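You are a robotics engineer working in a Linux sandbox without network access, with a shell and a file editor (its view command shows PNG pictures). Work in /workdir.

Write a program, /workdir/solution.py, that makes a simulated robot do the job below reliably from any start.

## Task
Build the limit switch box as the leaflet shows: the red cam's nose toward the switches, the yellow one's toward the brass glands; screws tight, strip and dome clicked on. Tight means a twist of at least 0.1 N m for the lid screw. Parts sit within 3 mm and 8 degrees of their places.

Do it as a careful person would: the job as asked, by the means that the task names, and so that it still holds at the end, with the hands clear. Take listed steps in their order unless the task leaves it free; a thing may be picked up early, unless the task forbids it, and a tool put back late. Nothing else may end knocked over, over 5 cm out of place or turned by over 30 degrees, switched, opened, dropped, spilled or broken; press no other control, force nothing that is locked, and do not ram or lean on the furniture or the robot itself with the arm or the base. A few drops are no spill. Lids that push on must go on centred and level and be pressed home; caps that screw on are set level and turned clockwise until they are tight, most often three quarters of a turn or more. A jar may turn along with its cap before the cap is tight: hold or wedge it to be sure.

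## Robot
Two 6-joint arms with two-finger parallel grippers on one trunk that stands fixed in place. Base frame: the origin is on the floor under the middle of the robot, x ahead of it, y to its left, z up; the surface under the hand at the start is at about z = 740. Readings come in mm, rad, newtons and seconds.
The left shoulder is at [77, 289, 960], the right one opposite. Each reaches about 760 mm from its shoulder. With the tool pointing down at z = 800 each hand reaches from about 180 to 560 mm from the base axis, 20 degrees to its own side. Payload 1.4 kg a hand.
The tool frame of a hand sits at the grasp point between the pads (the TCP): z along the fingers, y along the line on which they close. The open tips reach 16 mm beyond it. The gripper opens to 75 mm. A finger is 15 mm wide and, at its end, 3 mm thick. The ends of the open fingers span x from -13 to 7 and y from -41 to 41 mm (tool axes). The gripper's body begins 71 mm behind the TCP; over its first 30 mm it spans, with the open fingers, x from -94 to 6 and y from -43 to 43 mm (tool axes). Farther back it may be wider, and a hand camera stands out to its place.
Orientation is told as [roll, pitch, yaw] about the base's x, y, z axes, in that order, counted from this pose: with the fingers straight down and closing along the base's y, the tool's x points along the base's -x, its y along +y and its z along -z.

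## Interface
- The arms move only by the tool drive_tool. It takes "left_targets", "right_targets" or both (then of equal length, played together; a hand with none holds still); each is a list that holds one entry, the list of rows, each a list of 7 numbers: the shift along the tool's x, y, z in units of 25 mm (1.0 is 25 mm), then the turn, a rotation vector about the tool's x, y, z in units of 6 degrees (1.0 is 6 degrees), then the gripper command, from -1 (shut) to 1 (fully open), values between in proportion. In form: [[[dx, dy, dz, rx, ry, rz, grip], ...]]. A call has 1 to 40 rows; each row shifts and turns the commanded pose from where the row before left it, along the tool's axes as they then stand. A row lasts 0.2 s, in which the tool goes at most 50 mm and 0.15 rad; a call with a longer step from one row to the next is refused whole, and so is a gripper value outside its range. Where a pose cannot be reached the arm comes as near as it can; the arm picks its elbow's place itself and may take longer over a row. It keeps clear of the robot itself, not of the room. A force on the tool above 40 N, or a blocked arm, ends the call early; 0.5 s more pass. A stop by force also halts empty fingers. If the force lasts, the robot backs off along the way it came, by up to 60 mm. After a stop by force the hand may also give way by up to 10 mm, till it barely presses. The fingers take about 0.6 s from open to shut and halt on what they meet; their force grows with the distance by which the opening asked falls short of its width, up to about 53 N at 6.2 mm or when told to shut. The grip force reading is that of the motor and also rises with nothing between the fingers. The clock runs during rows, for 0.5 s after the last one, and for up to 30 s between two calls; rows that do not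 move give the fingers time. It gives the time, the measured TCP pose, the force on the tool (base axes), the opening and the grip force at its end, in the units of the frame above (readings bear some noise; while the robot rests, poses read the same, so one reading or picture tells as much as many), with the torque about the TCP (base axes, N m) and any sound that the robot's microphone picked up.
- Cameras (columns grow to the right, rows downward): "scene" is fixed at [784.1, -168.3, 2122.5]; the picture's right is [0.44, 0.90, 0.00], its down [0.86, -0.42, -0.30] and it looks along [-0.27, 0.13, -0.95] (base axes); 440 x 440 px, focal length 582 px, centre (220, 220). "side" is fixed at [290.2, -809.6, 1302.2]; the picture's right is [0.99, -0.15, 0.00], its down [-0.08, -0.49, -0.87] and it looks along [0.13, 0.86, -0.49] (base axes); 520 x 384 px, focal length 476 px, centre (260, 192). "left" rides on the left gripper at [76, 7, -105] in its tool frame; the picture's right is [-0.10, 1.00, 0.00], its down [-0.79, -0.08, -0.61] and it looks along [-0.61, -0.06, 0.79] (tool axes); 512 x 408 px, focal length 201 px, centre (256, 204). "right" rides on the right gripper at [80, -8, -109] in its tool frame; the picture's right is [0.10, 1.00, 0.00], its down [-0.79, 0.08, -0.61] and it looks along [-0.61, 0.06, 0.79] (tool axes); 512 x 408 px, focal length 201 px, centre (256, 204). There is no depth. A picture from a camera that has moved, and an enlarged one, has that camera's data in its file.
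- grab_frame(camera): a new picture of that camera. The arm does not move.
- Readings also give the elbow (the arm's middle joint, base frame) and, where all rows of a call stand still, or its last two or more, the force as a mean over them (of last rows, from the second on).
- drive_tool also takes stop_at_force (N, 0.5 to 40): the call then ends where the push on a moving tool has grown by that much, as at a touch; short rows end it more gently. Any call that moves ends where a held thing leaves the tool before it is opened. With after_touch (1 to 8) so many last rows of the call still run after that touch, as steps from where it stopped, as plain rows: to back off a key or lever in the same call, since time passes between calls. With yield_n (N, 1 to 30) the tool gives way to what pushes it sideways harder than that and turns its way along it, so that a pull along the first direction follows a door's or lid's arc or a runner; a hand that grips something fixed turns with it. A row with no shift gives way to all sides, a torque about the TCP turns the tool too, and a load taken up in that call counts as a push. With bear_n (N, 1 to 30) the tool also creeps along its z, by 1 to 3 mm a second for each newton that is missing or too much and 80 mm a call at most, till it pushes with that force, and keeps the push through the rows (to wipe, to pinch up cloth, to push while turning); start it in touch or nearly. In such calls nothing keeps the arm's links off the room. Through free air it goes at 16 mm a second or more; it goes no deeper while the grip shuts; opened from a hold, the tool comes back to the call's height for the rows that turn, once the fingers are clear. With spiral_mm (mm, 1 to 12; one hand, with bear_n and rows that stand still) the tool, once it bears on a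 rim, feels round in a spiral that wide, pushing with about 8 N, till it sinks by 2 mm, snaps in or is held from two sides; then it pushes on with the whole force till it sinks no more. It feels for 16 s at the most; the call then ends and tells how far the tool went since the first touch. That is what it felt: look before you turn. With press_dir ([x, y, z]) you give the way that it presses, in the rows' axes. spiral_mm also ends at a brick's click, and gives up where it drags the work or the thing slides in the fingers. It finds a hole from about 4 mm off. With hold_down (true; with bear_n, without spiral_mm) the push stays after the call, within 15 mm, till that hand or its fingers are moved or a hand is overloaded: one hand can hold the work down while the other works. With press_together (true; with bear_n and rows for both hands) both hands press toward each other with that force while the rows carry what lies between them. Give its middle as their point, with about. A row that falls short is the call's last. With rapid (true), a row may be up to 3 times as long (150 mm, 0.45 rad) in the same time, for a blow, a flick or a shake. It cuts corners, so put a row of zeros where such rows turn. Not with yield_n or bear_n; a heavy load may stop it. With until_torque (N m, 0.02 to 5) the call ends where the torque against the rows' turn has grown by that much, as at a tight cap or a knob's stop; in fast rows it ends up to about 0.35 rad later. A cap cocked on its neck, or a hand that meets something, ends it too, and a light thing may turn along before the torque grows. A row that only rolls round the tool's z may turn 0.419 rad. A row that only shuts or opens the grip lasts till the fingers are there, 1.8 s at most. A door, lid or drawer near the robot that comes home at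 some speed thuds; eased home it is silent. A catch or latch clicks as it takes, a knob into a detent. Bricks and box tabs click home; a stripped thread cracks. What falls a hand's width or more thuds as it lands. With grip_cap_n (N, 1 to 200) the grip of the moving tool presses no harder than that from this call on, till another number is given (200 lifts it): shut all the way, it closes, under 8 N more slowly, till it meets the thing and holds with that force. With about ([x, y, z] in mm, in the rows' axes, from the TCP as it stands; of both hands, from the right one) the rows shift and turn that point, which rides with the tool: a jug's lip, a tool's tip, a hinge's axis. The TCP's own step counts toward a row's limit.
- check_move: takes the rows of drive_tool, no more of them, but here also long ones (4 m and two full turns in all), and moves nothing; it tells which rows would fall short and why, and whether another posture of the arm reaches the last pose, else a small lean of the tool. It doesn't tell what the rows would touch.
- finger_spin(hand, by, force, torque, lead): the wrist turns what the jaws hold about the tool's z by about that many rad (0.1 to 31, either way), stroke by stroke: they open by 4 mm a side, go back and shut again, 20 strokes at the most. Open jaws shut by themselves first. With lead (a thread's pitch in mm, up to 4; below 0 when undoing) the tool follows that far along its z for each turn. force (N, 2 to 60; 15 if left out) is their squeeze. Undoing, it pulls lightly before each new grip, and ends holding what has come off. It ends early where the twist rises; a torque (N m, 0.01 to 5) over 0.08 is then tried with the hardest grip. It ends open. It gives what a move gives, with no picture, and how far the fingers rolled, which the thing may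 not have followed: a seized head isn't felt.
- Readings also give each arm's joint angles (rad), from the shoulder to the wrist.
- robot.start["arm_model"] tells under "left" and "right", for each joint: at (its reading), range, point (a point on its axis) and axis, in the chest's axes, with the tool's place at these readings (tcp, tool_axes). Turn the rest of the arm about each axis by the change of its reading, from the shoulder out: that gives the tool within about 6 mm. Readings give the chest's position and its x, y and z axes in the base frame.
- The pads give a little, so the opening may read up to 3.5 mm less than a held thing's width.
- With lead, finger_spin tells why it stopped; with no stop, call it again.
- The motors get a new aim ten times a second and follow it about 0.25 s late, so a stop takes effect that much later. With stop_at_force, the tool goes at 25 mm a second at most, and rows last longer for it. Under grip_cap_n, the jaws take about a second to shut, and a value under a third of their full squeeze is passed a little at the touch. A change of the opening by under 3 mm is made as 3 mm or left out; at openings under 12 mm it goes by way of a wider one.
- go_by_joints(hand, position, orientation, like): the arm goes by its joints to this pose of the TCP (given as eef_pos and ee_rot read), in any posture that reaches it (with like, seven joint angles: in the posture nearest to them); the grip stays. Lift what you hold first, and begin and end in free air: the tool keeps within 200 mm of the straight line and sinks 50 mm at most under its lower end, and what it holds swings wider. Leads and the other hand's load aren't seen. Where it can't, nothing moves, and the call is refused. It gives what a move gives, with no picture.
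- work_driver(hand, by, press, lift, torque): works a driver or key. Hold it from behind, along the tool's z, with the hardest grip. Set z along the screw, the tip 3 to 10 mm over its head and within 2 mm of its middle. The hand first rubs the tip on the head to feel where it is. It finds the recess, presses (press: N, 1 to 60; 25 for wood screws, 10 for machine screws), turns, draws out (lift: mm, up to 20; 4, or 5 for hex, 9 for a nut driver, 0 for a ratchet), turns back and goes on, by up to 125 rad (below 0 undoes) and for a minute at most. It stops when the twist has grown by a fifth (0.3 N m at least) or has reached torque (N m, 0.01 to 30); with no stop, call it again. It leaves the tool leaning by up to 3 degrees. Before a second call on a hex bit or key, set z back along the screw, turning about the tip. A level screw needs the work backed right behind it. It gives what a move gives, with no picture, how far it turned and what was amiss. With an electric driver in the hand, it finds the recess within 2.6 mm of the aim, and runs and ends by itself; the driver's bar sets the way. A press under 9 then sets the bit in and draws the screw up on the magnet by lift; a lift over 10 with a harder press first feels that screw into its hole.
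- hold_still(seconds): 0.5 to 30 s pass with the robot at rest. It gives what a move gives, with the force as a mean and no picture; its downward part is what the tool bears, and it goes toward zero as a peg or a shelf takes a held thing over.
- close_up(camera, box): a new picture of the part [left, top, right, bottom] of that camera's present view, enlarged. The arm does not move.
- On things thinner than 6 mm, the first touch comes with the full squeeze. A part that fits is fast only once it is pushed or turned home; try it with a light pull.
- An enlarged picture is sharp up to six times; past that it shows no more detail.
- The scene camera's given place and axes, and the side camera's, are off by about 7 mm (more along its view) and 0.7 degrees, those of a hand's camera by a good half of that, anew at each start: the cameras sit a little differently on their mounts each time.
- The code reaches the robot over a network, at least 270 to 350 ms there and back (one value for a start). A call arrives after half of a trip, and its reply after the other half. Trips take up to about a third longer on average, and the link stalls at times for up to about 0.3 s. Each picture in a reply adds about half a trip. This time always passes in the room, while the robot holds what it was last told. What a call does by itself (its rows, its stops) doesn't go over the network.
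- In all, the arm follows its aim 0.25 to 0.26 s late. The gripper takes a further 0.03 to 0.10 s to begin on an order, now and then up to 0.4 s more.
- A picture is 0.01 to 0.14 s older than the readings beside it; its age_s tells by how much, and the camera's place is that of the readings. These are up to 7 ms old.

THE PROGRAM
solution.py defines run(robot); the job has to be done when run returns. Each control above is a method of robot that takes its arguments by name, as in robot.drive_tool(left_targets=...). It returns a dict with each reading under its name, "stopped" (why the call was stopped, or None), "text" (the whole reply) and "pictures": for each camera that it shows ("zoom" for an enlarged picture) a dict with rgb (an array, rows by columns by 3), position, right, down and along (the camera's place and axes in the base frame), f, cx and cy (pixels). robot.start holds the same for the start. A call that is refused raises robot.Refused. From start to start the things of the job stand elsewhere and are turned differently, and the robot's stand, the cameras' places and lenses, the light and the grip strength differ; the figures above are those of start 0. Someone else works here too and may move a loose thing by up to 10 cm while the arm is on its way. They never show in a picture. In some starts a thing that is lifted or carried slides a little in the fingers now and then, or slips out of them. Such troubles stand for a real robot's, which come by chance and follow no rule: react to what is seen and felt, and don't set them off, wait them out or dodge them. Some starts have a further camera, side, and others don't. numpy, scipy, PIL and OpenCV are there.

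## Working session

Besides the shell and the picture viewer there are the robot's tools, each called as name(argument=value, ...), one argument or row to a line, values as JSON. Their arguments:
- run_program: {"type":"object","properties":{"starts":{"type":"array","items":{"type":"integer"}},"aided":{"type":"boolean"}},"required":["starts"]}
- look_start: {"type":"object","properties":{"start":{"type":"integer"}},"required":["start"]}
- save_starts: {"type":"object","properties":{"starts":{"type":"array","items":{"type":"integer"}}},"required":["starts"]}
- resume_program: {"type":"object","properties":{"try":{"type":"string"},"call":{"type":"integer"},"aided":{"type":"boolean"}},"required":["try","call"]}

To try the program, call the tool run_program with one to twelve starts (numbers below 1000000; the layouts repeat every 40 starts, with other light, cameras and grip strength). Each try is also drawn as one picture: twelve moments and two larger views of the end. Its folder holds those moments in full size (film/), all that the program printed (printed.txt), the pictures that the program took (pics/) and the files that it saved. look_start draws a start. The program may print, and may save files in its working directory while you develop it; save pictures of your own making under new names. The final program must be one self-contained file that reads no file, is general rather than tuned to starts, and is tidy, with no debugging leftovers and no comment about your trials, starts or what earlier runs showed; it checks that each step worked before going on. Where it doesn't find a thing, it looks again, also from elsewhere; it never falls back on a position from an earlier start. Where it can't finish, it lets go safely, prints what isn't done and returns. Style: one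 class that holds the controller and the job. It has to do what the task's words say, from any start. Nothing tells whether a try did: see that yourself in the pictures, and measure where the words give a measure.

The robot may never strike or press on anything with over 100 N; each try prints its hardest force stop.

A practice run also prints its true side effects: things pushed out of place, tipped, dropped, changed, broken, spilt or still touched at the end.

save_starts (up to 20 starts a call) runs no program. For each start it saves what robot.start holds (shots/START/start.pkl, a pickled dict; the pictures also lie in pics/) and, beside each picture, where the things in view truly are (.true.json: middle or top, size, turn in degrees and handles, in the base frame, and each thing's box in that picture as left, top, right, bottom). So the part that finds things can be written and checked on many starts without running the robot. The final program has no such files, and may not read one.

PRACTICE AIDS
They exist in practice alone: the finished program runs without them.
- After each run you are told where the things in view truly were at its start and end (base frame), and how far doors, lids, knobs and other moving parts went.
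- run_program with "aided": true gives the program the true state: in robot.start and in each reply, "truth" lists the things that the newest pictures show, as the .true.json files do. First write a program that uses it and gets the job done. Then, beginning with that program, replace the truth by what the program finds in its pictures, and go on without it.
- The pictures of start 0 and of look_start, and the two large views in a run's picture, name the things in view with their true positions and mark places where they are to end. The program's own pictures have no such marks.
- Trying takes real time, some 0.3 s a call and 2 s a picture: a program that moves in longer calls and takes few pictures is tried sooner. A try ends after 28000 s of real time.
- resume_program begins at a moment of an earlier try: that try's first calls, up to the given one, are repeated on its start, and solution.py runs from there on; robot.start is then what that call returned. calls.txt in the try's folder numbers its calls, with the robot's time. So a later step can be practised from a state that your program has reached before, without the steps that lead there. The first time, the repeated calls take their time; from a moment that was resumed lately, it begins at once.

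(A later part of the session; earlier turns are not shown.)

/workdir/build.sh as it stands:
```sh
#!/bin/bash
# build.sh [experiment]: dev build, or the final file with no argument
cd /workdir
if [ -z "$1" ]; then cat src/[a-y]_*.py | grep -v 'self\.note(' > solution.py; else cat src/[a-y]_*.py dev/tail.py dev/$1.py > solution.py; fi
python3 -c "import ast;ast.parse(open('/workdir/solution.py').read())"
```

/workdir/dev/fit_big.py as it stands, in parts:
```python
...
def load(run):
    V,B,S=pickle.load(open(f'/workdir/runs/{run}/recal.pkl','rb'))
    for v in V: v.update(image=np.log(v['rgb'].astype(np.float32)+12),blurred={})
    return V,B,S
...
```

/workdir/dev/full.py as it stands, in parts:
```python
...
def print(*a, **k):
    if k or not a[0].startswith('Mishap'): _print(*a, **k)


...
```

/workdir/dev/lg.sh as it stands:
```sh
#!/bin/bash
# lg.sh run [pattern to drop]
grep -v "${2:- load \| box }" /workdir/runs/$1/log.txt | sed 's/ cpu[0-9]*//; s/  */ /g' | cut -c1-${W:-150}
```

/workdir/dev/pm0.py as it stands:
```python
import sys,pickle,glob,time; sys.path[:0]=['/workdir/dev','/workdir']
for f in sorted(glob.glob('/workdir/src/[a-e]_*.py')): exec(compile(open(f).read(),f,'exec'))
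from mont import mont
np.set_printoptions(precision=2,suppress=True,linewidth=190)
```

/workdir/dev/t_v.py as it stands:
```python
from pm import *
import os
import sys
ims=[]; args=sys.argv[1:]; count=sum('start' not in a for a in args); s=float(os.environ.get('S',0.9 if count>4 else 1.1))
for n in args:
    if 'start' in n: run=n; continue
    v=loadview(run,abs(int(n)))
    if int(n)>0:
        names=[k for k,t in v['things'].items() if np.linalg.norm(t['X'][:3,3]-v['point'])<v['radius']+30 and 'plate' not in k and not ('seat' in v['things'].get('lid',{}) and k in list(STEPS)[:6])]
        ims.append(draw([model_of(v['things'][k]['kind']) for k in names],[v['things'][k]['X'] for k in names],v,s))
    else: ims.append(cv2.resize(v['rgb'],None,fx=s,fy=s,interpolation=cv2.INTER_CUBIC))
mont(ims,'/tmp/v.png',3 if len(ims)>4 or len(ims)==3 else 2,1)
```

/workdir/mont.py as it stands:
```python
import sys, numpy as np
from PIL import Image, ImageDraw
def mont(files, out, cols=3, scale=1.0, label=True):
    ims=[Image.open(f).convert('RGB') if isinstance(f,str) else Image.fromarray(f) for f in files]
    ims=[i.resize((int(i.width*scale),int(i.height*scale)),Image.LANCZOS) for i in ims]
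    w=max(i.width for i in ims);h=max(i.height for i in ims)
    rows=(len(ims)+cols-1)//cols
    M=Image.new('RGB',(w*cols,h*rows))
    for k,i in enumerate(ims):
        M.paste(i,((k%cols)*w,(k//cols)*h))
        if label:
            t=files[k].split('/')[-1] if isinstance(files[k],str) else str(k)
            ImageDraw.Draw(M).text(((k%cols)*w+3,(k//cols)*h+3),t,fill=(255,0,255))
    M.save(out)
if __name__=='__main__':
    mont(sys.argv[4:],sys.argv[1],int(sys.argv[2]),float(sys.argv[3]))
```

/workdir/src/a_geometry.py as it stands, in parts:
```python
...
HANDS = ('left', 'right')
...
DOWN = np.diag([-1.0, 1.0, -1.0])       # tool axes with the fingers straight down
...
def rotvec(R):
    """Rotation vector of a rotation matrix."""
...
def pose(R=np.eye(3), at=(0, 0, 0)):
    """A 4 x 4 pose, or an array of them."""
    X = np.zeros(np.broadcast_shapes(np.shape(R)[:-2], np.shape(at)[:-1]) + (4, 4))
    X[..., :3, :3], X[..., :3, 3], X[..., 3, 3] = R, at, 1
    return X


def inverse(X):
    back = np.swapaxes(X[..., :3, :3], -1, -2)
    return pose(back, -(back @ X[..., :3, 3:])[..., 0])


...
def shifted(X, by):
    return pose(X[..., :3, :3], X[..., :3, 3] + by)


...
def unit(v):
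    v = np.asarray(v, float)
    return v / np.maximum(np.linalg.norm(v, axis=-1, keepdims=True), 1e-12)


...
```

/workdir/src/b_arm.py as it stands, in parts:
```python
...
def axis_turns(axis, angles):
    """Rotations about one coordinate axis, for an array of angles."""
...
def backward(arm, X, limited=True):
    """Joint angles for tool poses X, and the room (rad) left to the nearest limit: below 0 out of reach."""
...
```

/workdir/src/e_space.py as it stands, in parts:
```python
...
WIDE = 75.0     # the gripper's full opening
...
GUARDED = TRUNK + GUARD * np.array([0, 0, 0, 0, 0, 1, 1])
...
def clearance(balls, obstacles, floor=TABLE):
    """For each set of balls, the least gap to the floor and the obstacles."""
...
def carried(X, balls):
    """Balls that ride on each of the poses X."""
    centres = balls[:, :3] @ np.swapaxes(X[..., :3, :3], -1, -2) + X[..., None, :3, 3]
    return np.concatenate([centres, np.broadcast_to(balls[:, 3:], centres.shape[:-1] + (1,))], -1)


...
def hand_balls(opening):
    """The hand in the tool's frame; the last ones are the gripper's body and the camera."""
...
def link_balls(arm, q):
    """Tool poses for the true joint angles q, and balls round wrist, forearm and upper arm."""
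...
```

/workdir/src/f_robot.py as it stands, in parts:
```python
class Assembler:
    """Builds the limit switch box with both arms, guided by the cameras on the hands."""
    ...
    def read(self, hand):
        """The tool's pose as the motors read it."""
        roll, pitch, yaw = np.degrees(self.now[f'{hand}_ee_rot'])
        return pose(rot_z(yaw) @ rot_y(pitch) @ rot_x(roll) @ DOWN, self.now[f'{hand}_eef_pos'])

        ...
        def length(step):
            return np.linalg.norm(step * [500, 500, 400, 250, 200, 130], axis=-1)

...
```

View /tmp/v.png

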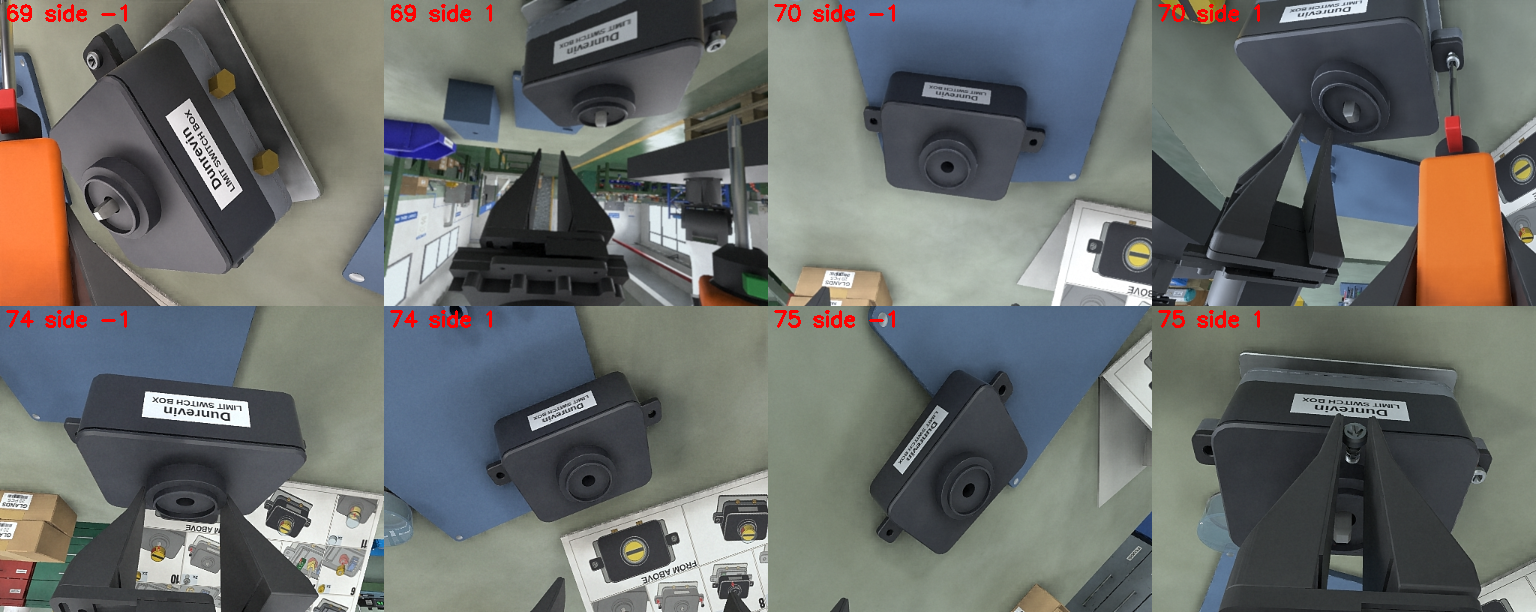

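```bash
cd /workdir/dev; cat > mh.sh <<'E'
#!/bin/bash
# mishaps of a run, with the step in which they came
for d in /workdir/runs/$1_start*; do echo -n "${d##*start}: "; grep "MISHAP\|FAILED\|STATE\|SLID" $d/log.txt | awk '/STATE/{s=$NF; next} /SLID/{next} {n=$1; $1=$2=$3=$4=""; printf "%s] %s (after %s); ", n, $0, substr(s,length(s)-12)}' | sed 's/  */ /g; s/the //g' | cut -c1-${W:-900}; echo; done | grep -v '^$'
E
chmod +x mh.sh; ./mh.sh 038; W=170 ./lg.sh 038_start73 | tail -12
```

```text
69: [497] strip did not click home (after yellow_cam); [756] first screw sits badly in fingers (after lid); 
70: [613] first screw sits badly in fingers (after lid); 
71: [656] first screw sits badly in fingers (after lid); [845] right hand slid off lid (after second_screw); [883] driver missed head of first screw (after second_screw); 
72: [183] left hand did not get where it should (after ind_the_parts); [253] left hand did not get where it should (after _within_reach); [551] first screw sits badly in fingers (after lid); [731] right arm was stopped on its way (after second_screw); [733] left arm was stopped on its way (after second_screw); [735] left arm was stopped on its way (after second_screw); [737] left arm was stopped on its way (after second_screw); [739] left arm was stopped on its way (after second_screw); [739] ('first screw',) it went wrong 5 times (after second_screw); [741] left arm was stopped on its way (after second_screw); [743] left arm was stopped on its way (after second_screw); [745] left arm was stopped on its way (after second_screw); [747] left arm was stopped on its way (after second_screw); [749] left arm was stopped on its way (after second_screw); [751] left arm was stopped on its way (after 
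73: [67] () driver or leaflet was not found (after find_the_base); 
74: [265] upper switch is not where it was (after spacer); [630] first screw sits badly in fingers (after lid); 
75: [486] strip did not click home (after yellow_cam); [557] strip did not click home (after yellow_cam); [981] drum did not go down (after e_driver_back); 
76: [580] left hand did not get where it should (after lid); [856] left arm was stopped on its way (after e_first_screw); 
77: [298] upper switch is not where it was (after spacer); [728] right arm was stopped on its way (after second_screw); 
78: [596] first screw sits badly in fingers (after lid); [858] driver missed head of second screw (after e_first_screw); 
79: [619] left hand did not get where it should (after lid); [784] driver missed head of first screw (after second_screw); [826] left arm was stopped on its way (after second_screw); [842] right arm was stopped on its way (after second_screw); [856] right arm was stopped on its way (after second_screw); 
86: [197] lower switch is not where it was (after _within_reach); [392] red cam did not go down (after upper_switch); [548] strip did not click home (after yellow_cam); [885] right arm was stopped on its way (after e_first_screw); [895] right arm was stopped on its way (after e_first_screw); [898] left arm was stopped on its way (after e_first_screw); [899] left arm was stopped on its way (after e_first_screw); [902] left arm was stopped on its way (after e_first_screw); [902] ('second screw',) it went wrong 5 times (after e_first_screw); [903] left arm was stopped on its way (after e_first_screw); [906] left arm was stopped on its way (after e_first_screw); [907] left arm was stopped on its way (after e_first_screw); [958] driver did not go down (after _second_screw); [1007] driver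 did not go down (after _second_screw); [1066] driver did not go down (after _second_screw); [1116] driver did 
[41 88s] misses [0.3 0.37 0.67 0.5 0.54 0.49] [0.8 0.79 1.35 1.04 1.8 0.8 ]
[44 92s] sight left 0.6 0.51 [ 2.64 1.96 -0.63 0. -0. 0. ]
[44 92s] misses [0.51 0.5 0.6 0.55 0.55 0.48] [2.03 1.4 1.41 1.11 1.7 0.91]
[44 92s] STATE find_the_base
[51 108s] candidates driver in its stand [(0.59, array([614., 227.]))]
[51 108s] large driver in its stand 0.3 [630.12 156.24 743.71] -124.5
[51 108s] flat leaflet 0.47 [695.61 49.52 737.37] 16.33
[59 127s] candidates driver in its stand [(0.61, array([614., 227.])), (0.1, array([ 769., -160.]))]
[59 127s] large driver in its stand 0.32 [723.77 107.25 733.68] 74.93
[67 146s] candidates driver in its stand [(0.61, array([614., 227.])), (0.1, array([ 769., -160.])), (0.1, array([ 761., -455.]))]
[67 146s] large driver in its stand 0.32 [723.77 107.25 733.68] 74.93
[67 146s] FAILED () the driver or the leaflet was not found
```

```bash
cd /workdir/dev; export OMP_NUM_THREADS=1 OPENBLAS_NUM_THREADS=1; ls ../runs/038_start73/views | tail -9 | tr '\n' ' '; cat ../src/e_tfind.py; S=0.7 python3 t_v.py 038_start73 $(ls ../runs/038_start73/views | tail -9 | head -6| sed 's/^0*/-/; s/.pkl//')
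```

```text
0046.pkl 0048.pkl 0051.pkl 0054.pkl 0056.pkl 0059.pkl 0062.pkl 0064.pkl 0067.pkl 

# ---------------------------------------------------------------- finding things on the table

SMALL = 50.0     # things of a lesser radius may lie any way up
BOX_FITS = 0.35  # the share of its edges that a fit of the box must find


def table_tint(view):
    """How far this camera's picture of the table is off the table's usual colour."""
    red, green, blue = view['image'].reshape(-1, 3).T
    off = np.c_[red - green, blue - green] - np.mean(COLOURS['table'][:2], 1)
    tint = np.zeros(2)
    for spread_ in (0.1, 0.06, 0.04):
        weight = np.exp(-0.5 * (((off - tint) / [spread_, 1.5 * spread_]) ** 2).sum(1)) * (green > np.median(green) - 0.3)
        tint = weight @ off / (weight.sum() + 1e-3 * len(weight))
    return tint


def resting(name, R, place):
    """The pose of a thing that lies on the table turned by R, with its middle over this place."""
    model = model_of(name)
    return pose(R, [*(place - R @ model['middle'])[:2], TABLE - (model['point'] @ R[2]).min()])


def unspun(name, X, like):
    """A round thing's pose X, spun about its own axis till it is turned most like the rotation like."""
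    return pose(swing(like[:3, 2], X[:3, 2]) @ like[:3, :3], X[:3, 3]) if len(KINDS[name]['twins']) > 4 else X


def leads(name, view, centre, reach):
    """Places within reach of the centre where the view shows a patch of this kind's colour and size."""
    model, colour = model_of(name), KINDS[name]['colour']
    spots = apply(resting(name, KINDS[name]['rests'][0], centre), model['spot'][model['colour'] == colour])
    extent = np.sqrt(np.var(spots, 0).sum())
    pitch = extent / 5
    steps = np.arange(-reach - 3 * extent, reach + 3 * extent, pitch)
    grid = np.stack(np.broadcast_arrays(*np.meshgrid(centre[0] + steps, centre[1] + steps), spots[:, 2].mean() + 6), -1)
    blur = 0.4 * pitch * view['f'] / np.linalg.norm(centre - view['camera'][:3, 3])

    def level(like):
        return cv2.remap(cv2.GaussianBlur(like, (0, 0), blur), project(view, grid).astype(np.float32), None, cv2.INTER_LINEAR)

    like = level(likeness(view, colour))
    heat = cv2.GaussianBlur(like, (0, 0), 2.5) - 0.8 * cv2.GaussianBlur(like, (0, 0), 7)
    if model['radius'] < SMALL:
        band = np.abs(np.hypot(*np.mgrid[-12:13, -12:13]) - 10) < 2
        ground = level(np.maximum(likeness(view, 'table'), likeness(view, 'plate')))
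        heat *= cv2.filter2D(ground, -1, band / band.sum()) ** 3
    peak = (heat == cv2.dilate(heat, np.ones((9, 9)))) & (heat > 0.04) & (np.abs(grid - centre)[..., :2].max(-1) < reach)
    return list(zip(heat[peak], grid[peak]))


def judge(name, X, views):
    """How well a pose fits the views.

    First its quality, about 1 for a good fit: the share of its edges and colours that are found.
    Then its evidence, for choosing between poses of one thing: how much of the pictures it explains.
    """
    model, marks = model_of(name), []
    for view in views:
        match = match_edges(model, X, view, 3 * model['fine'], 250)
        if match:
            points = apply(X, model['point'][match['index']])
            found = edge_errors(match, points, 1.5 * model['fine'])[3]
            along = model['tangent'][match['index']] @ X[:3, :3].T
            length = match['weight'] * np.linalg.norm(cross(along, unit(points - view['camera'][:3, 3])), axis=1)
            length *= model['spacing'] * match['stride'] / (10 * model['radius'])
            shown = in_sight(view, apply(X, model['point'][::len(model['point']) // 60])).mean()
            colours = 0.3 * colour_match(model, X, view)
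            marks.append((found @ length / length.sum() + colours, (found - 0.4) @ length + colours * shown, shown))
    if not marks:
        return 0.0, -1.0
    quality, evidence, shown = np.array(marks).T
    return quality @ shown / (shown.sum() + 1e-6) * min(1.0, 0.4 + shown.max()), evidence.sum() / len(views)


def recognise(name, view, place, reach):
    """The best fit in one view of a thing that lies about this place: its evidence and pose."""
    model, best = model_of(name), (-1.0, None)
    small = model['radius'] < SMALL
    for number, rest in enumerate(KINDS[name]['rests']):
        round_ = len(KINDS[name]['twins']) > 4 and abs(rest[2, 2]) > 0.99
        guesses = [resting(name, rot_z(turn) @ rest, place) for turn in range(0, 1 if round_ else 360, 15 if small else 10)]
        level = apply(guesses[0], model['middle'])[2]
        for X in search(model, guesses, view, reach, 3 if small else 6):
            R = rot_z(heading(X @ pose(rest.T))) @ rest
            X = resting(name, R, on_level(view, project(view, apply(X, model['middle'])), level))
            prior = X, firmness([30, 30, 6], [12, 12, 30] if small else [2, 2, 20])
            X = fit_pose(model, X, [view], 0.2 * model['radius'], 2 * model['fine'], prior, 150)[0]
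            best = max(best, (judge(name, X, [view])[1] - 0.04 * (number > 0), X), key=lambda fit: fit[0])
    return best


def sweep(name, views, taken):
    """Finds a large flat thing that stands about square to the robot: its colour ends at its outline."""
    rim, pitch = shape(KINDS[name]['bodies'][:1], 20)['point'], 8
    inward = 14 * unit(rim.mean(0) - rim)
    grid = np.stack(np.meshgrid(np.arange(100.0, 1050, pitch), np.arange(-750.0, 750, pitch), TABLE), -1)[:, :, 0]
    likes = [cv2.GaussianBlur(likeness(view, KINDS[name]['colour']), (0, 0), 2) - 0.5 for view in views]
    free = ~taken(grid.reshape(-1, 3) + 4 * UP).reshape(grid.shape[:2])

    @functools.cache
    def mosaic(height):
        seen = np.array([cv2.remap(like, project(view, grid + height * UP).astype(np.float32), None, cv2.INTER_LINEAR)
                         for like, view in zip(likes, views)])
        return seen.sum(0) / np.maximum((seen != 0).sum(0), 1)

    def total(points):
        return sum(np.roll(mosaic(10 * round(z / 10)), (-round(y / pitch), -round(x / pitch)), (0, 1)) for x, y, z in points)

    turns = [rot_z(turn) for turn in range(-24, 25, 4)]
    scores = np.array([(total((rim + inward) @ R.T) - total((rim - inward) @ R.T)) * free for R in turns]) / len(rim)
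    turn, row, column = np.unravel_index(scores.argmax(), scores.shape)
    X = pose(turns[turn], grid[row, column])
    return scores.max(), fit_pose(model_of(name), X, views, 12, 2, (X, firmness([10, 10, 1], [0.3, 0.3, 3])), 150)[0]


def track(model, X, firm, view, reach):
    """Finds a thing anew in a view, within reach mm of where it was. Returns its pose, score and firmness."""
    guesses = [X] + search(model, [X], view, reach, 1)
    X, score, H = best_fit(model, guesses, [view], min(reach, 0.2 * model['radius']), model['fine'], (X, firm), 4)
    return X, score, firm + H / 4


def swung_screw(G, view):
    """A screw's pose G in the fingers, swung about its head till it fits the view."""
    model, tool = model_of('screw'), view['tool']

    def fit(X):
        X = fit_pose(model, X, [view], 2, model['fine'], (X, firmness([1, 0.5, 1], [2, 4, 2], tool[:3, :3], HEAD * X[:3, 2])))[0]
        lean = leaning(inverse(tool) @ X)
        return sum(judge('screw', X, [view])) - min(0.01 * abs(lean - leaning(G)), 0.1), lean

    return leant(G, max(fit(tool @ leant(G, leaning(G) + turn)) for turn in range(-119, 120, 7))[1])


def identify(name, X, views):
    """Which way a thing lies, about where X puts it. Returns the quality, pose and firmness of the best fit."""
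    model, fits = model_of(name), []
    place, about_middle = apply(X, model['middle']), pose(at=model['middle'])
    guesses = [X] + [recognise(name, view, place, 0.5 * model['radius'] + 8)[1] for view in views]
    guesses = [Y @ about_middle @ pose(turn) @ inverse(about_middle)
               for Y in guesses if Y is not None for turn in KINDS[name]['likes']]
    for number, Y in enumerate(guesses):
        if all(size(gap(Y @ twin, earlier), 40) > 8 for earlier in guesses[:number] for twin in KINDS[name]['twins']):
            firm, marks = firmness(6, 15), []
            for view in (*views, views[0]):
                Y, _, firm = track(model, Y, loosened(firm, 1.5, 0.7), view, 9)
                marks.append(judge(name, Y, [view]))
            quality, evidence = np.array(marks[1:]).T
            fits.append((evidence.mean() - 0.03 * (Y[2, 2] < 0.7), quality.min(), Y, firm))
    return max(fits, key=lambda fit: fit[0])[1:]
```

View /tmp/v.png

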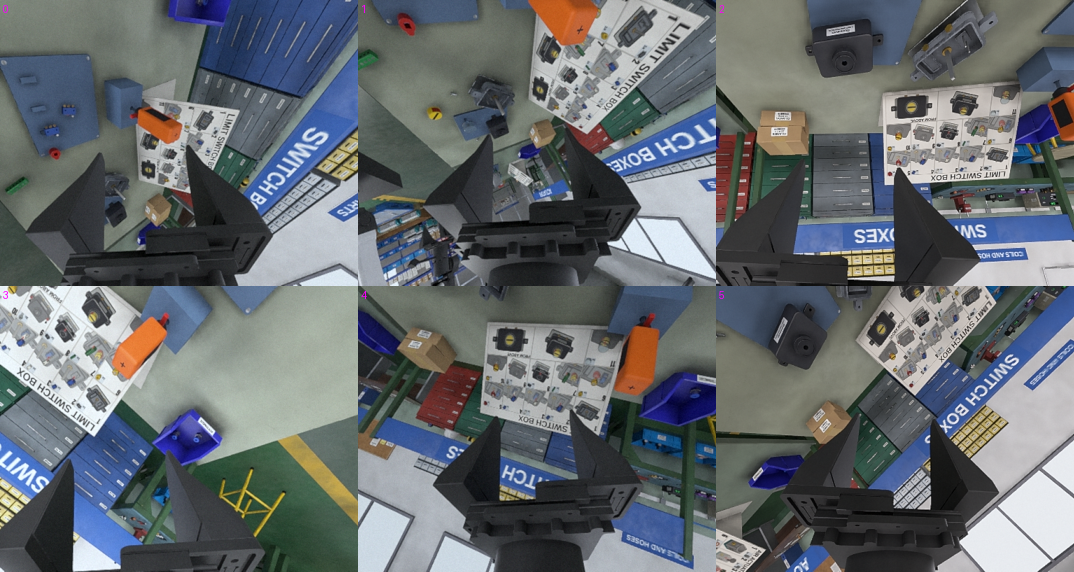

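```bash
cd /workdir/dev; for s in 72 76 77 79 86; do echo == $s; grep -B3 "stopped on its way" ../runs/038_start$s/log.txt | grep -v " load \| box \|^--" | head -${N:-12} | sed 's/ cpu[0-9]*//; s/  */ /g' | cut -c1-330; done
```

```text
== 72
[728 1508s] DRIVING first screw 3.76 30.5
 [731] drive_tool {} None right hand out of reach, approached as far as the arm can: row 25 (row 25: the arm would meet the other arm; short by 23.0 mm and 0.052 rad)
[731 1521s] MISHAP the right arm was stopped on its way
 [733] drive_tool {} None left hand out of reach, approached as far as the arm can: row 3 (row 3: the arm would meet the other arm; short by 4.0 mm and 0.0 rad)
[733 1524s] MISHAP the left arm was stopped on its way
 [735] drive_tool {} None left hand out of reach, approached as far as the arm can: row 1 (row 1: the arm would meet the other arm; short by 3.0 mm and 0.0 rad)
[735 1526s] MISHAP the left arm was stopped on its way
 [737] drive_tool {} None left hand out of reach, approached as far as the arm can: row 1 (row 1: the arm would meet the other arm; short by 4.0 mm and 0.0 rad)
[737 1529s] MISHAP the left arm was stopped on its way
 [739] drive_tool {} None left hand out of reach, approached as far as the arm can: row 1 (row 1: the arm would meet the other arm; short by 3.0 mm and 0.0 rad)
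[739 1532s] MISHAP the left arm was stopped on its way
[739 1532s] FAILED ('first screw',) it went wrong 5 times
== 76
[855 1634s] SLID [-0.12 -0.13 0.25 -0.38 -0.04 -0.72]
 [856] drive_tool {} None left hand out of reach, approached as far as the arm can: row 2 (row 2: the arm would meet the other arm; short by 7.0 mm and 0.0 rad)
[856 1636s] MISHAP the left arm was stopped on its way
== 77
[721 1446s] DRIVING first screw 1.15 29.57
 [728] drive_tool {} None right hand out of reach, approached as far as the arm can: row 8 (row 8: the arm would meet the other arm; short by 3.0 mm and 0.0 rad)
[728 1467s] MISHAP the right arm was stopped on its way
== 79
 [823] drive_tool {} None heard: click
[823 1690s] running [ 1.85 -3.57 -9.17] [-0.5, 1.5, 7.5] [-0.19, 0.11, 0.2]
 [826] drive_tool {} None left hand out of reach, approached as far as the arm can: row 5 (row 5: the arm would meet the other arm; short by 3.0 mm and 0.0 rad)
[826 1699s] MISHAP the left arm was stopped on its way
[834 1718s] DRIVING first screw 3.69 41.26
 [842] drive_tool {} None right hand out of reach, approached as far as the arm can: row 5 (row 5: the arm would meet the other arm; short by 8.0 mm and 0.035 rad)
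[842 1745s] MISHAP the right arm was stopped on its way
[848 1760s] DRIVING first screw 5.29 41.26
 [856] drive_tool {} None right hand out of reach, approached as far as the arm can: row 10 (row 10: the arm would meet the other arm; short by 4.0 mm and 0.017 rad)
[856 1793s] MISHAP the right arm was stopped on its way
== 86
[878 1755s] DRIVING second screw 1.15 37.98
 [885] drive_tool {} None right hand out of reach, approached as far as the arm can: row 12 (row 12: the arm would meet the other arm; short by 5.0 mm and 0.017 rad)
[885 1779s] MISHAP the right arm was stopped on its way
[891 1795s] DRIVING second screw 5.36 37.98
 [895] drive_tool {} None right hand out of reach, approached as far as the arm can: row 21 (row 21: the arm would meet the other arm; short by 27.0 mm and 0.035 rad)
[895 1814s] MISHAP the right arm was stopped on its way
 [898] drive_tool {} None left hand out of reach, approached as far as the arm can: row 1 (row 1: the arm would meet the other arm; short by 29.0 mm and 0.0 rad)
[898 1818s] MISHAP the left arm was stopped on its way
 [899] drive_tool {} None left hand out of reach, approached as far as the arm can: row 1 (row 1: the arm would meet the other arm; short by 5.0 mm and 0.017 rad)
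[899 1819s] MISHAP the left arm was stopped on its way
 [902] drive_tool {} None left hand out of reach, approached as far as the arm can: row 1 (row 1: the arm would meet the other arm; short by 27.0 mm and 0.0 rad)
[902 1823s] MISHAP the left arm was stopped on its way
```

```bash
cd /workdir/runs/038_start72; ls; sed -n 729,733p calls.txt | cut -c1-400; ls /workdir/dev/*.py | tr '\n' ' '; grep -l check_move /workdir/dev/*.py
```

```text
calls.txt
film
film.png
log.txt
pics
printed.txt
solution.py
state_find_the_base.pkl
state_find_the_driver.pkl
state_find_the_parts.pkl
state_first_screw.pkl
state_lid.pkl
state_lower_switch.pkl
state_red_cam.pkl
state_second_screw.pkl
state_set_the_base_within_reach.pkl
state_set_the_base_within_reach_of_the_driver.pkl
state_spacer.pkl
state_strip.pkl
state_upper_switch.pkl
state_yellow_cam.pkl
views
729 1513.4 s drive_tool
730 1514.7 s drive_tool
731 1520.6 s drive_tool
732 1522.5 s drive_tool
733 1523.9 s drive_tool
/workdir/dev/cal.py /workdir/dev/e_tmp.py /workdir/dev/ed.py /workdir/dev/exp1.py /workdir/dev/exp2.py /workdir/dev/exp3.py /workdir/dev/exp4.py /workdir/dev/exp5.py /workdir/dev/exp6.py /workdir/dev/exp7.py /workdir/dev/fake.py /workdir/dev/fit_base.py /workdir/dev/fit_base2.py /workdir/dev/fit_big.py /workdir/dev/fit_cam.py /workdir/dev/fit_cam2.py /workdir/dev/fit_dome.py /workdir/dev/fit_driver.py /workdir/dev/fit_finger.py /workdir/dev/fit_parts.py /workdir/dev/fit_screw.py /workdir/dev/fit_sp.py /workdir/dev/fit_strip.py /workdir/dev/fit_tip.py /workdir/dev/full.py /workdir/dev/kin1.py /workdir/dev/kin2.py /workdir/dev/kin3.py /workdir/dev/kin4.py /workdir/dev/kin5.py /workdir/dev/lib.py /workdir/dev/lib2.py /workdir/dev/pm.py /workdir/dev/pm0.py /workdir/dev/res.py /workdir/dev/t_a.py /workdir/dev/t_cal.py /workdir/dev/t_chk.py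 /workdir/dev/t_drv.py /workdir/dev/t_dry.py /workdir/dev/t_find.py /workdir/dev/t_fr.py /workdir/dev/t_fr2.py /workdir/dev/t_fr3.py /workdir/dev/t_lay.py /workdir/dev/t_leaf.py /workdir/dev/t_none.py /workdir/dev/t_plan.py /workdir/dev/t_screw.py /workdir/dev/t_screw2.py /workdir/dev/t_screw3.py /workdir/dev/t_seat.py /workdir/dev/t_site.py /workdir/dev/t_sp.py /workdir/dev/t_turn.py /workdir/dev/t_up.py /workdir/dev/t_v.py /workdir/dev/tail.py /workdir/dev/viz.py /workdir/dev/exp7.py
```

```bash
cd /workdir; grep -n -B8 -A6 check_move dev/exp7.py | cut -c1-200; sed -n 1,100p src/b_arm.py
```

```text
9-    def balls(h, q):
10-        X, links = link_balls(a.arms[h], q)
11-        return np.concatenate([carried(X, own), links], -2)
12-
13-    def ask(h, qs, other):
14-        path = forward(a.arms[h], np.vstack([a.aim[h], qs]))[0]
15-        rows = [np.round([*(s[:3, 3] / 25), *(np.degrees(rotvec(s)) / 6), 1], 5).tolist() for s in inverse(path[:-1]) @ path[1:]]
16-        try:
17:            r = robot.check_move(**{f'{h}_targets': [rows]})
18-            out.append((h, qs, other, r['text']))
19-        except robot.Refused as e:
20-            print(e)
21-
22-    def sample(h, box, n=4000):
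23-        p = rng.uniform(*box, (n, 3))


# ---------------------------------------------------------------- the arm
# Joints are counted alike for both arms: swing, shoulder, elbow, wrist pitch, wrist lean, roll.

USUAL_SAG = np.array([0, 0.05, 0.1, 0.3, 0.2, 0.3])     # degrees per unit of weight moment
STIFFNESS = np.array([78, 78, 80, 13, 9.5, 9]) * 1e3    # N mm per rad by which a joint is off its aim


def arm_geometry(model, chest):
    """Link lengths and joint limits out of the robot's arm model."""
    real = [0, 1, 3, 4, 5, 6]
    at, limits, point, axis = (np.array(model[key], float)[real] for key in ('at', 'range', 'point', 'axis'))
    outward = cross(axis[1], UP)
    wrist = point[4] + axis[4] * ((point[5] - point[4]) @ axis[4])
    forearm = point[3] - point[2]
    side = -np.sign(axis[0, 2])
    sign, zero = np.array([-side, 1, 1, 1, side, side]), np.array([0, 0, 0, 0, np.pi / 2, 0])
    return dict(errors=np.array([np.zeros(6), USUAL_SAG]), sign=sign, zero=zero,
                limits=np.sort((limits - zero[:, None]) * sign[:, None], 1),
                root=np.r_[point[0, :2], point[1, 2]] + chest, offset=(point[1] - point[0]) @ outward,
                upper=np.linalg.norm(point[2] - point[1]), fore=np.linalg.norm(forearm),
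                bend=at[1] + at[2] - np.arctan2(forearm @ outward, forearm[2]),
                drop=np.linalg.norm(wrist - point[3]), wrist=np.array(model['tool_axes']) @ (wrist - model['tcp']))


def axis_turns(axis, angles):
    """Rotations about one coordinate axis, for an array of angles."""
    R = np.zeros(np.shape(angles) + (3, 3))
    i, j = (axis + 1) % 3, (axis + 2) % 3
    R[..., axis, axis] = 1
    R[..., i, i] = R[..., j, j] = np.cos(angles)
    R[..., j, i] = np.sin(angles)
    R[..., i, j] = -R[..., j, i]
    return R


def forward(arm, q):
    """Tool poses and the places of shoulder, elbow, wrist pitch and wrist, for joint angles q."""
    q = np.asarray(q, float)
    pitch = q[..., 1] + q[..., 2] + q[..., 3]
    slant = np.stack([0 * pitch + np.pi / 2, q[..., 1], q[..., 1] + q[..., 2] - arm['bend'], pitch], -1)
    length = np.array([arm['offset'], arm['upper'], arm['fore'], arm['drop']])
    out, up = np.cumsum(length * np.sin(slant), -1), np.cumsum(length * np.cos(slant), -1)
    chain = arm['root'] + np.stack([out * np.cos(q[..., :1]), out * np.sin(q[..., :1]), up], -1)
    R = (axis_turns(2, q[..., 0]) @ axis_turns(1, pitch - np.pi) @ axis_turns(0, q[..., 4])
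         @ axis_turns(2, q[..., 5]) @ DOWN)
    return pose(R, chain[..., 3, :] - R @ arm['wrist']), chain


def joint_room(arm, q):
    return np.minimum(q - arm['limits'][:, 0], arm['limits'][:, 1] - q).min(-1)


def backward(arm, X, limited=True):
    """Joint angles for tool poses X, and the room (rad) left to the nearest limit: below 0 out of reach."""
    wrist = X[..., :3, 3] + X[..., :3, :3] @ arm['wrist'] - arm['root']
    turn = np.arctan2(wrist[..., 1], wrist[..., 0])
    M = axis_turns(2, -turn) @ X[..., :3, :3] @ DOWN
    lean, roll = -np.arcsin(np.clip(M[..., 1, 2], -1, 1)), np.arctan2(M[..., 1, 0], M[..., 1, 1])
    pitch = np.arctan2(M[..., 0, 2], M[..., 2, 2]) + np.pi
    out = np.hypot(wrist[..., 0], wrist[..., 1]) - arm['offset'] - arm['drop'] * np.sin(pitch)
    up = wrist[..., 2] - arm['drop'] * np.cos(pitch)
    a, b = arm['upper'], arm['fore']
    cosine = (out ** 2 + up ** 2 - a ** 2 - b ** 2) / (2 * a * b)
    fold = np.arccos(np.clip(cosine, -1, 1))
    shoulder = np.arctan2(out, up) - np.arctan2(b * np.sin(fold), a + b * np.cos(fold))
    elbow = fold + arm['bend']
    q = np.stack([turn, shoulder, elbow, pitch - shoulder - elbow, lean, roll], -1)
    room = np.where(cosine < 1, 0.5 * (fold - 0.3), 0.85 - cosine)
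    return q, np.minimum(room, joint_room(arm, q)) if limited else room


def weight_moments(arm, q):
    """How hard the arm's own weight turns each joint, in rough units."""
    X, chain = forward(arm, q)
    hand = X[..., :3, 3] + X[..., :3, :3] @ [-35.0, 0, -110]
    side = axis_turns(2, q[..., 0])[..., :, 1]
    lean = (axis_turns(2, q[..., 0]) @ axis_turns(1, q[..., 1:4].sum(-1) - np.pi))[..., :, 0]

    def moment(axis, joint, *masses):
        return sum(m * (axis * cross(p - chain[..., joint, :], -UP)).sum(-1) for m, p in masses) / 100

    elbow, wrist = chain[..., 1, :], chain[..., 2, :]
    return np.stack([0 * q[..., 0], moment(side, 0, (1, hand), (0.6, wrist), (0.9, elbow)),
                     moment(side, 1, (1, hand), (0.6, wrist)), moment(side, 2, (1, hand)),
                     moment(lean, 3, (1, hand)), moment(-X[..., :3, 2], 3, (1, hand))], -1)


def joint_errors(arm, q):
    """True joint angles less read ones: an offset, and a sag under the arm's weight."""
    return np.radians(arm['errors'][0] + arm['errors'][1] * weight_moments(arm, q))


def true_pose(arm, read):
    q = backward(arm, read)[0]
    return forward(arm, q + joint_errors(arm, q))[0]


def motor_joints(arm, X):
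```

```bash
cd /workdir; ls runs/036_start0; python3 - <<'E'
import pickle,glob
for f in glob.glob('/workdir/runs/036_start0/*.pkl'):
    d=pickle.load(open(f,'rb')); d=d if isinstance(d,list) else [x for x in d if isinstance(x,list)][0]
    print(len(d),sum('other arm' in x[3] for x in d))
    for x in [x for x in d if 'other arm' in x[3]][:2]: print(x[3][:500])
E
cat > dev/exp8.py <<'E'

def run(robot):
    a = Assembler(robot); rng = np.random.default_rng(int(robot.start['left_eef_pos'][0] * 10)); out = []; t0 = time.time()
    own = hand_balls(WIDE)

    def balls(h, X):
        q, slack = backward(a.arms[h], X)
        Y, links = link_balls(a.arms[h], q)
        return np.concatenate([carried(Y, own[-49:]), links], -2), slack

    def sample(h, c):
        p = c + rng.normal(0, [70, 70, 70]) + [0, 60 if h == 'left' else -60, 0]
        outward = np.arctan2(*(p - a.arms[h]['root'])[1::-1]); u = rng.uniform(-1, 1, 3)
        return pose(axis_turns(2, outward) @ axis_turns(1, 0.8 * u[0] - 0.3) @ axis_turns(0, 0.9 * u[1]) @ axis_turns(2, 1.9 * u[2]) @ DOWN, p)

    while len(out) < 260 and time.time() - t0 < 500:
        c = np.array([rng.uniform(330, 450), rng.uniform(-100, 120), rng.uniform(850, 950)])
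        X = {h: sample(h, c) for h in HANDS}
        (L, s1), (R, s2) = (balls(h, X[h]) for h in HANDS)
        if min(s1, s2) < 0.1: continue
        d = np.linalg.norm(L[:, None, :3] - R[:, :3], axis=-1) - L[:, None, 3] - R[:, 3]
        if not 10 < d.min() < 70: continue
        i, j = np.unravel_index(d.argmin(), d.shape); u = unit(R[j, :3] - L[i, :3])
        by = d.min() - np.linspace(90, -40, 38)
        P = {h: shifted(np.tile(X[h], (38, 1, 1)), s * by[:, None] / 2 * u) for h, s in zip(HANDS, (1, -1))}
        B = {h: balls(h, P[h]) for h in HANDS}
        if min(b[1].min() for b in B.values()) < 0.03 or min(clearance(b[0][:, :-1], [(np.eye(4), GUARDED)], 0).min() for b in B.values()) < 15: continue
        k = {}
        for h in HANDS:
            path = np.concatenate([a.read(h)[None], P[h]])
            k[f'{h}_targets'] = [[np.round([*(s[:3, 3] / 25), *(np.degrees(rotvec(s)) / 6), 1], 5).tolist() for s in inverse(path[:-1]) @ path[1:]]]
        try: out.append((P, robot.check_move(**k)['text']))
        except robot.Refused as e: out.append((P, str(e)))
    pickle.dump((a.arms, out), open('guard.pkl', 'wb')); print(len(out), out[-1][1][:300])
E
./build.sh exp8
```

```text
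calls.txt
check.pkl
film
film.png
log.txt
pics
printed.txt
solution.py
246 96
right hand would fall short: row 20, 21, 22, 23, 24, 25, 26, 27, 28, 29, 30, 31, 32, 33, 34, 35, 36, 37, 38, 39 (row 20: the arm would meet the other arm; short by 5.0 mm and 0.0 rad; no clear posture reaches the last pose from here; it does with the tool turned by [-0.262, -0.384, -0.244] rad about the base axes)
right hand would fall short: row 22, 23, 24, 25, 26, 27, 28, 29, 30, 31, 32, 33, 34, 35, 36, 37, 38, 39 (row 22: the arm would meet the other arm; short by 4.0 mm and 0.0 rad; no clear posture reaches the last pose from here; it does with the tool turned by [0.227, 0.454, -0.157] rad about the base axes)
```

run_program(
  starts=[0,1,5,9],
  aided=true,
)

```text
start 0: the program ran to its end; ended at 78 s after 260 calls; force stops 0; side effects: none; picture: runs/039_start0/film.png
truly, at the start (base frame, mm): switch box base middle [465.0, 75.0, 796.0], turned -60.0 degrees; micro switch middle [381.0, 270.0, 756.0], turned -91.0 degrees; micro switch middle [452.0, 239.0, 753.0], turned -91.0 degrees; switch spacer middle [305.0, 108.0, 743.0], turned -127.0 degrees; red cam middle [470.0, 456.0, 748.0], turned -20.0 degrees; yellow cam middle [269.0, 285.0, 748.0], turned 118.0 degrees; switch box lid middle [611.0, -318.0, 774.0], turned -12.0 degrees; beacon drum middle [311.0, -150.0, 752.0], turned 87.0 degrees; terminal strip middle [274.0, 26.0, 748.0], turned 62.0 degrees; lid screw middle [660.0, -191.0, 744.0], turned 12.0 degrees; lid screw middle [426.0, -67.0, 744.0], turned 70.0 degrees; clear dome middle [442.0, -130.0, 760.0], turned 103.0 degrees; electric cross screwdriver middle [556.0, 261.0, 899.0], turned -87.0 degrees; way bar (green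 end pushed in: it drives in; red: o middle [551.0, 261.0, 848.0], slid to 5.0 (shut -5.0, open 5.0); leaflet middle [746.0, 78.0, 873.0], turned -82.0 degrees
truly, at the end (base frame, mm): switch box base middle [465.0, 75.0, 796.0], turned -60.0 degrees; micro switch middle [381.0, 270.0, 756.0], turned -91.0 degrees; micro switch middle [452.0, 239.0, 753.0], turned -91.0 degrees; switch spacer middle [305.0, 108.0, 743.0], turned -127.0 degrees; red cam middle [470.0, 456.0, 748.0], turned -20.0 degrees; yellow cam middle [269.0, 285.0, 748.0], turned 118.0 degrees; switch box lid middle [611.0, -318.0, 774.0], turned -12.0 degrees; beacon drum middle [311.0, -150.0, 752.0], turned 87.0 degrees; terminal strip middle [274.0, 26.0, 748.0], turned 62.0 degrees; lid screw middle [660.0, -191.0, 744.0], turned 12.0 degrees; lid screw middle [426.0, -67.0, 744.0], turned 70.0 degrees; clear dome middle [442.0, -130.0, 760.0], turned 103.0 degrees; electric cross screwdriver middle [556.0, 261.0, 899.0], turned -87.0 degrees; way bar (green end pushed in: it drives in; red: o middle [551.0, 261.0, 848.0], slid to 5.0 (shut -5.0, open 5.0); leaflet middle [746.0, 78.0, 873.0], turned -82.0 degrees
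truly, parts that move: way bar (green end pushed in: it drives in; red: o slides from -5 (shut) to 5 (open) mm: 5 at the start, 5 to 5 on the way, 5 at the end
260 every row is in reach

start 1: the program ran to its end; ended at 102 s after 260 calls; force stops 0; side effects: none; picture: runs/039_start1/film.png
truly, at the start (base frame, mm): switch box base middle [440.0, 34.0, 796.0], turned 177.0 degrees; micro switch middle [344.0, 359.0, 757.0], turned -106.0 degrees; micro switch middle [378.0, 284.0, 753.0], turned -96.0 degrees; switch spacer middle [339.0, 117.0, 743.0], turned -87.0 degrees; red cam middle [255.0, 314.0, 748.0], turned -84.0 degrees; yellow cam middle [489.0, 257.0, 748.0], turned -59.0 degrees; switch box lid middle [522.0, -235.0, 775.0], turned 4.0 degrees; beacon drum middle [431.0, -139.0, 760.0], turned -72.0 degrees; terminal strip middle [410.0, 374.0, 756.0], turned -46.0 degrees; lid screw middle [303.0, 33.0, 744.0], turned -149.0 degrees; lid screw middle [237.0, 42.0, 744.0], turned -163.0 degrees; clear dome middle [315.0, -259.0, 755.0], turned 124.0 degrees; electric cross screwdriver middle [525.0, 348.0, 899.0], turned -87.0 degrees; way bar (green end pushed in: it drives in; red: o middle [520.0, 348.0, 848.0], slid to 5.0 (shut -5.0, open 5.0); electric cross screwdriver shaft middle [525.0, 348.0, 795.0], turned to 0.0 degrees (shut 0.0, open 360.0); leaflet middle [726.0, 114.0, 873.0], turned -94.0 degrees
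truly, at the end (base frame, mm): switch box base middle [440.0, 34.0, 796.0], turned 177.0 degrees; micro switch middle [344.0, 359.0, 757.0], turned -106.0 degrees; micro switch middle [378.0, 284.0, 753.0], turned -96.0 degrees; switch spacer middle [339.0, 117.0, 743.0], turned -87.0 degrees; red cam middle [255.0, 314.0, 748.0], turned -84.0 degrees; yellow cam middle [489.0, 257.0, 748.0], turned -59.0 degrees; switch box lid middle [522.0, -235.0, 775.0], turned 4.0 degrees; beacon drum middle [431.0, -139.0, 760.0], turned -72.0 degrees; terminal strip middle [410.0, 374.0, 756.0], turned -46.0 degrees; lid screw middle [303.0, 33.0, 744.0], turned -149.0 degrees; lid screw middle [237.0, 42.0, 744.0], turned -163.0 degrees; clear dome middle [315.0, -259.0, 755.0], turned 124.0 degrees; electric cross screwdriver middle [525.0, 348.0, 899.0], turned -87.0 degrees; way bar (green end pushed in: it drives in; red: o middle [520.0, 348.0, 848.0], slid to 5.0 (shut -5.0, open 5.0); electric cross screwdriver shaft middle [525.0, 348.0, 795.0], turned to 0.0 degrees (shut 0.0, open 360.0); leaflet middle [726.0, 114.0, 873.0], turned -94.0 degrees
truly, parts that move: way bar (green end pushed in: it drives in; red: o slides from -5 (shut) to 5 (open) mm: 5 at the start, 5 to 5 on the way, 5 at the end; electric cross screwdriver shaft turns from 0 (shut) to 360 (open) degrees: 0 at the start, 0 to 0 on the way, 0 at the end
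260 every row is in reach

start 5: the program ran to its end; ended at 103 s after 260 calls; force stops 0; side effects: none; picture: runs/039_start5/film.png
truly, at the start (base frame, mm): switch box base middle [514.0, -165.0, 796.0], turned -50.0 degrees; micro switch middle [486.0, 153.0, 753.0], turned -111.0 degrees; micro switch middle [481.0, 93.0, 753.0], turned -116.0 degrees; switch spacer middle [613.0, 298.0, 743.0], turned 2.0 degrees; red cam middle [326.0, 85.0, 748.0], turned 161.0 degrees; yellow cam middle [338.0, 228.0, 748.0], turned -133.0 degrees; switch box lid middle [504.0, -409.0, 777.0], turned -108.0 degrees; beacon drum middle [374.0, -14.0, 752.0], turned -109.0 degrees; terminal strip middle [315.0, -219.0, 748.0], turned 81.0 degrees; lid screw middle [311.0, -281.0, 744.0], turned -129.0 degrees; lid screw middle [364.0, -507.0, 744.0], turned -174.0 degrees; clear dome middle [314.0, -443.0, 755.0], turned -118.0 degrees; electric cross screwdriver middle [618.0, 122.0, 899.0], turned -97.0 degrees; way bar (green end pushed in: it drives in; red: o middle [614.0, 122.0, 848.0], slid to 5.0 (shut -5.0, open 5.0); electric cross screwdriver shaft middle [619.0, 122.0, 795.0], turned to 0.0 degrees (shut 0.0, open 360.0)
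truly, at the end (base frame, mm): switch box base middle [514.0, -165.0, 796.0], turned -50.0 degrees; micro switch middle [486.0, 153.0, 753.0], turned -111.0 degrees; micro switch middle [481.0, 93.0, 753.0], turned -116.0 degrees; switch spacer middle [613.0, 298.0, 743.0], turned 2.0 degrees; red cam middle [326.0, 85.0, 748.0], turned 161.0 degrees; yellow cam middle [338.0, 228.0, 748.0], turned -133.0 degrees; switch box lid middle [504.0, -409.0, 777.0], turned -108.0 degrees; beacon drum middle [374.0, -14.0, 752.0], turned -109.0 degrees; terminal strip middle [315.0, -219.0, 748.0], turned 81.0 degrees; lid screw middle [311.0, -281.0, 744.0], turned -129.0 degrees; lid screw middle [364.0, -507.0, 744.0], turned -174.0 degrees; clear dome middle [314.0, -443.0, 755.0], turned -118.0 degrees; electric cross screwdriver middle [618.0, 122.0, 899.0], turned -97.0 degrees; way bar (green end pushed in: it drives in; red: o middle [614.0, 122.0, 848.0], slid to 5.0 (shut -5.0, open 5.0); electric cross screwdriver shaft middle [619.0, 122.0, 795.0], turned to 0.0 degrees (shut 0.0, open 360.0)
truly, parts that move: way bar (green end pushed in: it drives in; red: o slides from -5 (shut) to 5 (open) mm: 5 at the start, 5 to 5 on the way, 5 at the end; electric cross screwdriver shaft turns from 0 (shut) to 360 (open) degrees: 0 at the start, 0 to 0 on the way, 0 at the end
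260 every row is in reach

start 9: the program ran to its end; ended at 80 s after 260 calls; force stops 0; side effects: none; picture: runs/039_start9/film.png
truly, at the start (base frame, mm): switch box base middle [575.0, 198.0, 796.0], turned -177.0 degrees; micro switch middle [516.0, 319.0, 753.0], turned -103.0 degrees; micro switch middle [453.0, 354.0, 759.0], turned -104.0 degrees; switch spacer middle [409.0, 55.0, 743.0], turned 107.0 degrees; red cam middle [537.0, 394.0, 756.0], turned 92.0 degrees; yellow cam middle [341.0, 499.0, 748.0], turned -161.0 degrees; switch box lid middle [471.0, -265.0, 774.0], turned -178.0 degrees; beacon drum middle [351.0, 89.0, 752.0], turned 6.0 degrees; terminal strip middle [439.0, 515.0, 748.0], turned -153.0 degrees; clear dome middle [544.0, 17.0, 755.0], turned 124.0 degrees; electric cross screwdriver middle [640.0, 351.0, 899.0], turned -85.0 degrees; way bar (green end pushed in: it drives in; red: o middle [635.0, 350.0, 848.0], slid to 5.0 (shut -5.0, open 5.0); electric cross screwdriver shaft middle [641.0, 351.0, 795.0], turned to 0.0 degrees (shut 0.0, open 360.0)
truly, at the end (base frame, mm): switch box base middle [575.0, 198.0, 796.0], turned -177.0 degrees; micro switch middle [516.0, 319.0, 753.0], turned -103.0 degrees; micro switch middle [453.0, 354.0, 759.0], turned -104.0 degrees; switch spacer middle [409.0, 55.0, 743.0], turned 107.0 degrees; red cam middle [537.0, 394.0, 756.0], turned 92.0 degrees; yellow cam middle [341.0, 499.0, 748.0], turned -161.0 degrees; switch box lid middle [471.0, -265.0, 774.0], turned -178.0 degrees; beacon drum middle [351.0, 89.0, 752.0], turned 6.0 degrees; terminal strip middle [439.0, 515.0, 748.0], turned -153.0 degrees; clear dome middle [544.0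, 17.0, 755.0], turned 124.0 degrees; electric cross screwdriver middle [640.0, 351.0, 899.0], turned -85.0 degrees; way bar (green end pushed in: it drives in; red: o middle [635.0, 350.0, 848.0], slid to 5.0 (shut -5.0, open 5.0); electric cross screwdriver shaft middle [641.0, 351.0, 795.0], turned to 0.0 degrees (shut 0.0, open 360.0)
truly, parts that move: way bar (green end pushed in: it drives in; red: o slides from -5 (shut) to 5 (open) mm: 5 at the start, 5 to 5 on the way, 5 at the end; electric cross screwdriver shaft turns from 0 (shut) to 360 (open) degrees: 0 at the start, 0 to 0 on the way, 0 at the end
260 every row is in reach
```

```bash
cd /workdir/dev; export OMP_NUM_THREADS=1 OPENBLAS_NUM_THREADS=1; cat > t_a.py <<'E'
from pm import *
import re, collections
D=[]
for f in glob.glob('/workdir/runs/039*/guard.pkl'): arms,o=pickle.load(open(f,'rb')); D+=[(arms,*x) for x in o]
print(collections.Counter(re.sub(r'[-\d., ]+',' ',t)[:110] for *_,t in D).most_common(6))
E
python3 t_a.py
```

```text
[('every row is in reach', 994), ('left hand would fall short: row (row : the arm would meet the other arm; short by mm and rad; another posture ', 14), ('left hand would fall short: row (row : joint at its end ( is at the shoulder); short by mm and rad; another po', 12), ('left hand would fall short: row (row : the arm would meet the other arm; short by mm and rad; no clear posture', 6), ('right hand would fall short: row (row : the arm would meet the other arm; short by mm and rad; no clear postur', 5), ('right hand would fall short: row (row : the arm would meet the other arm; short by mm and rad; another posture', 3)]
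```

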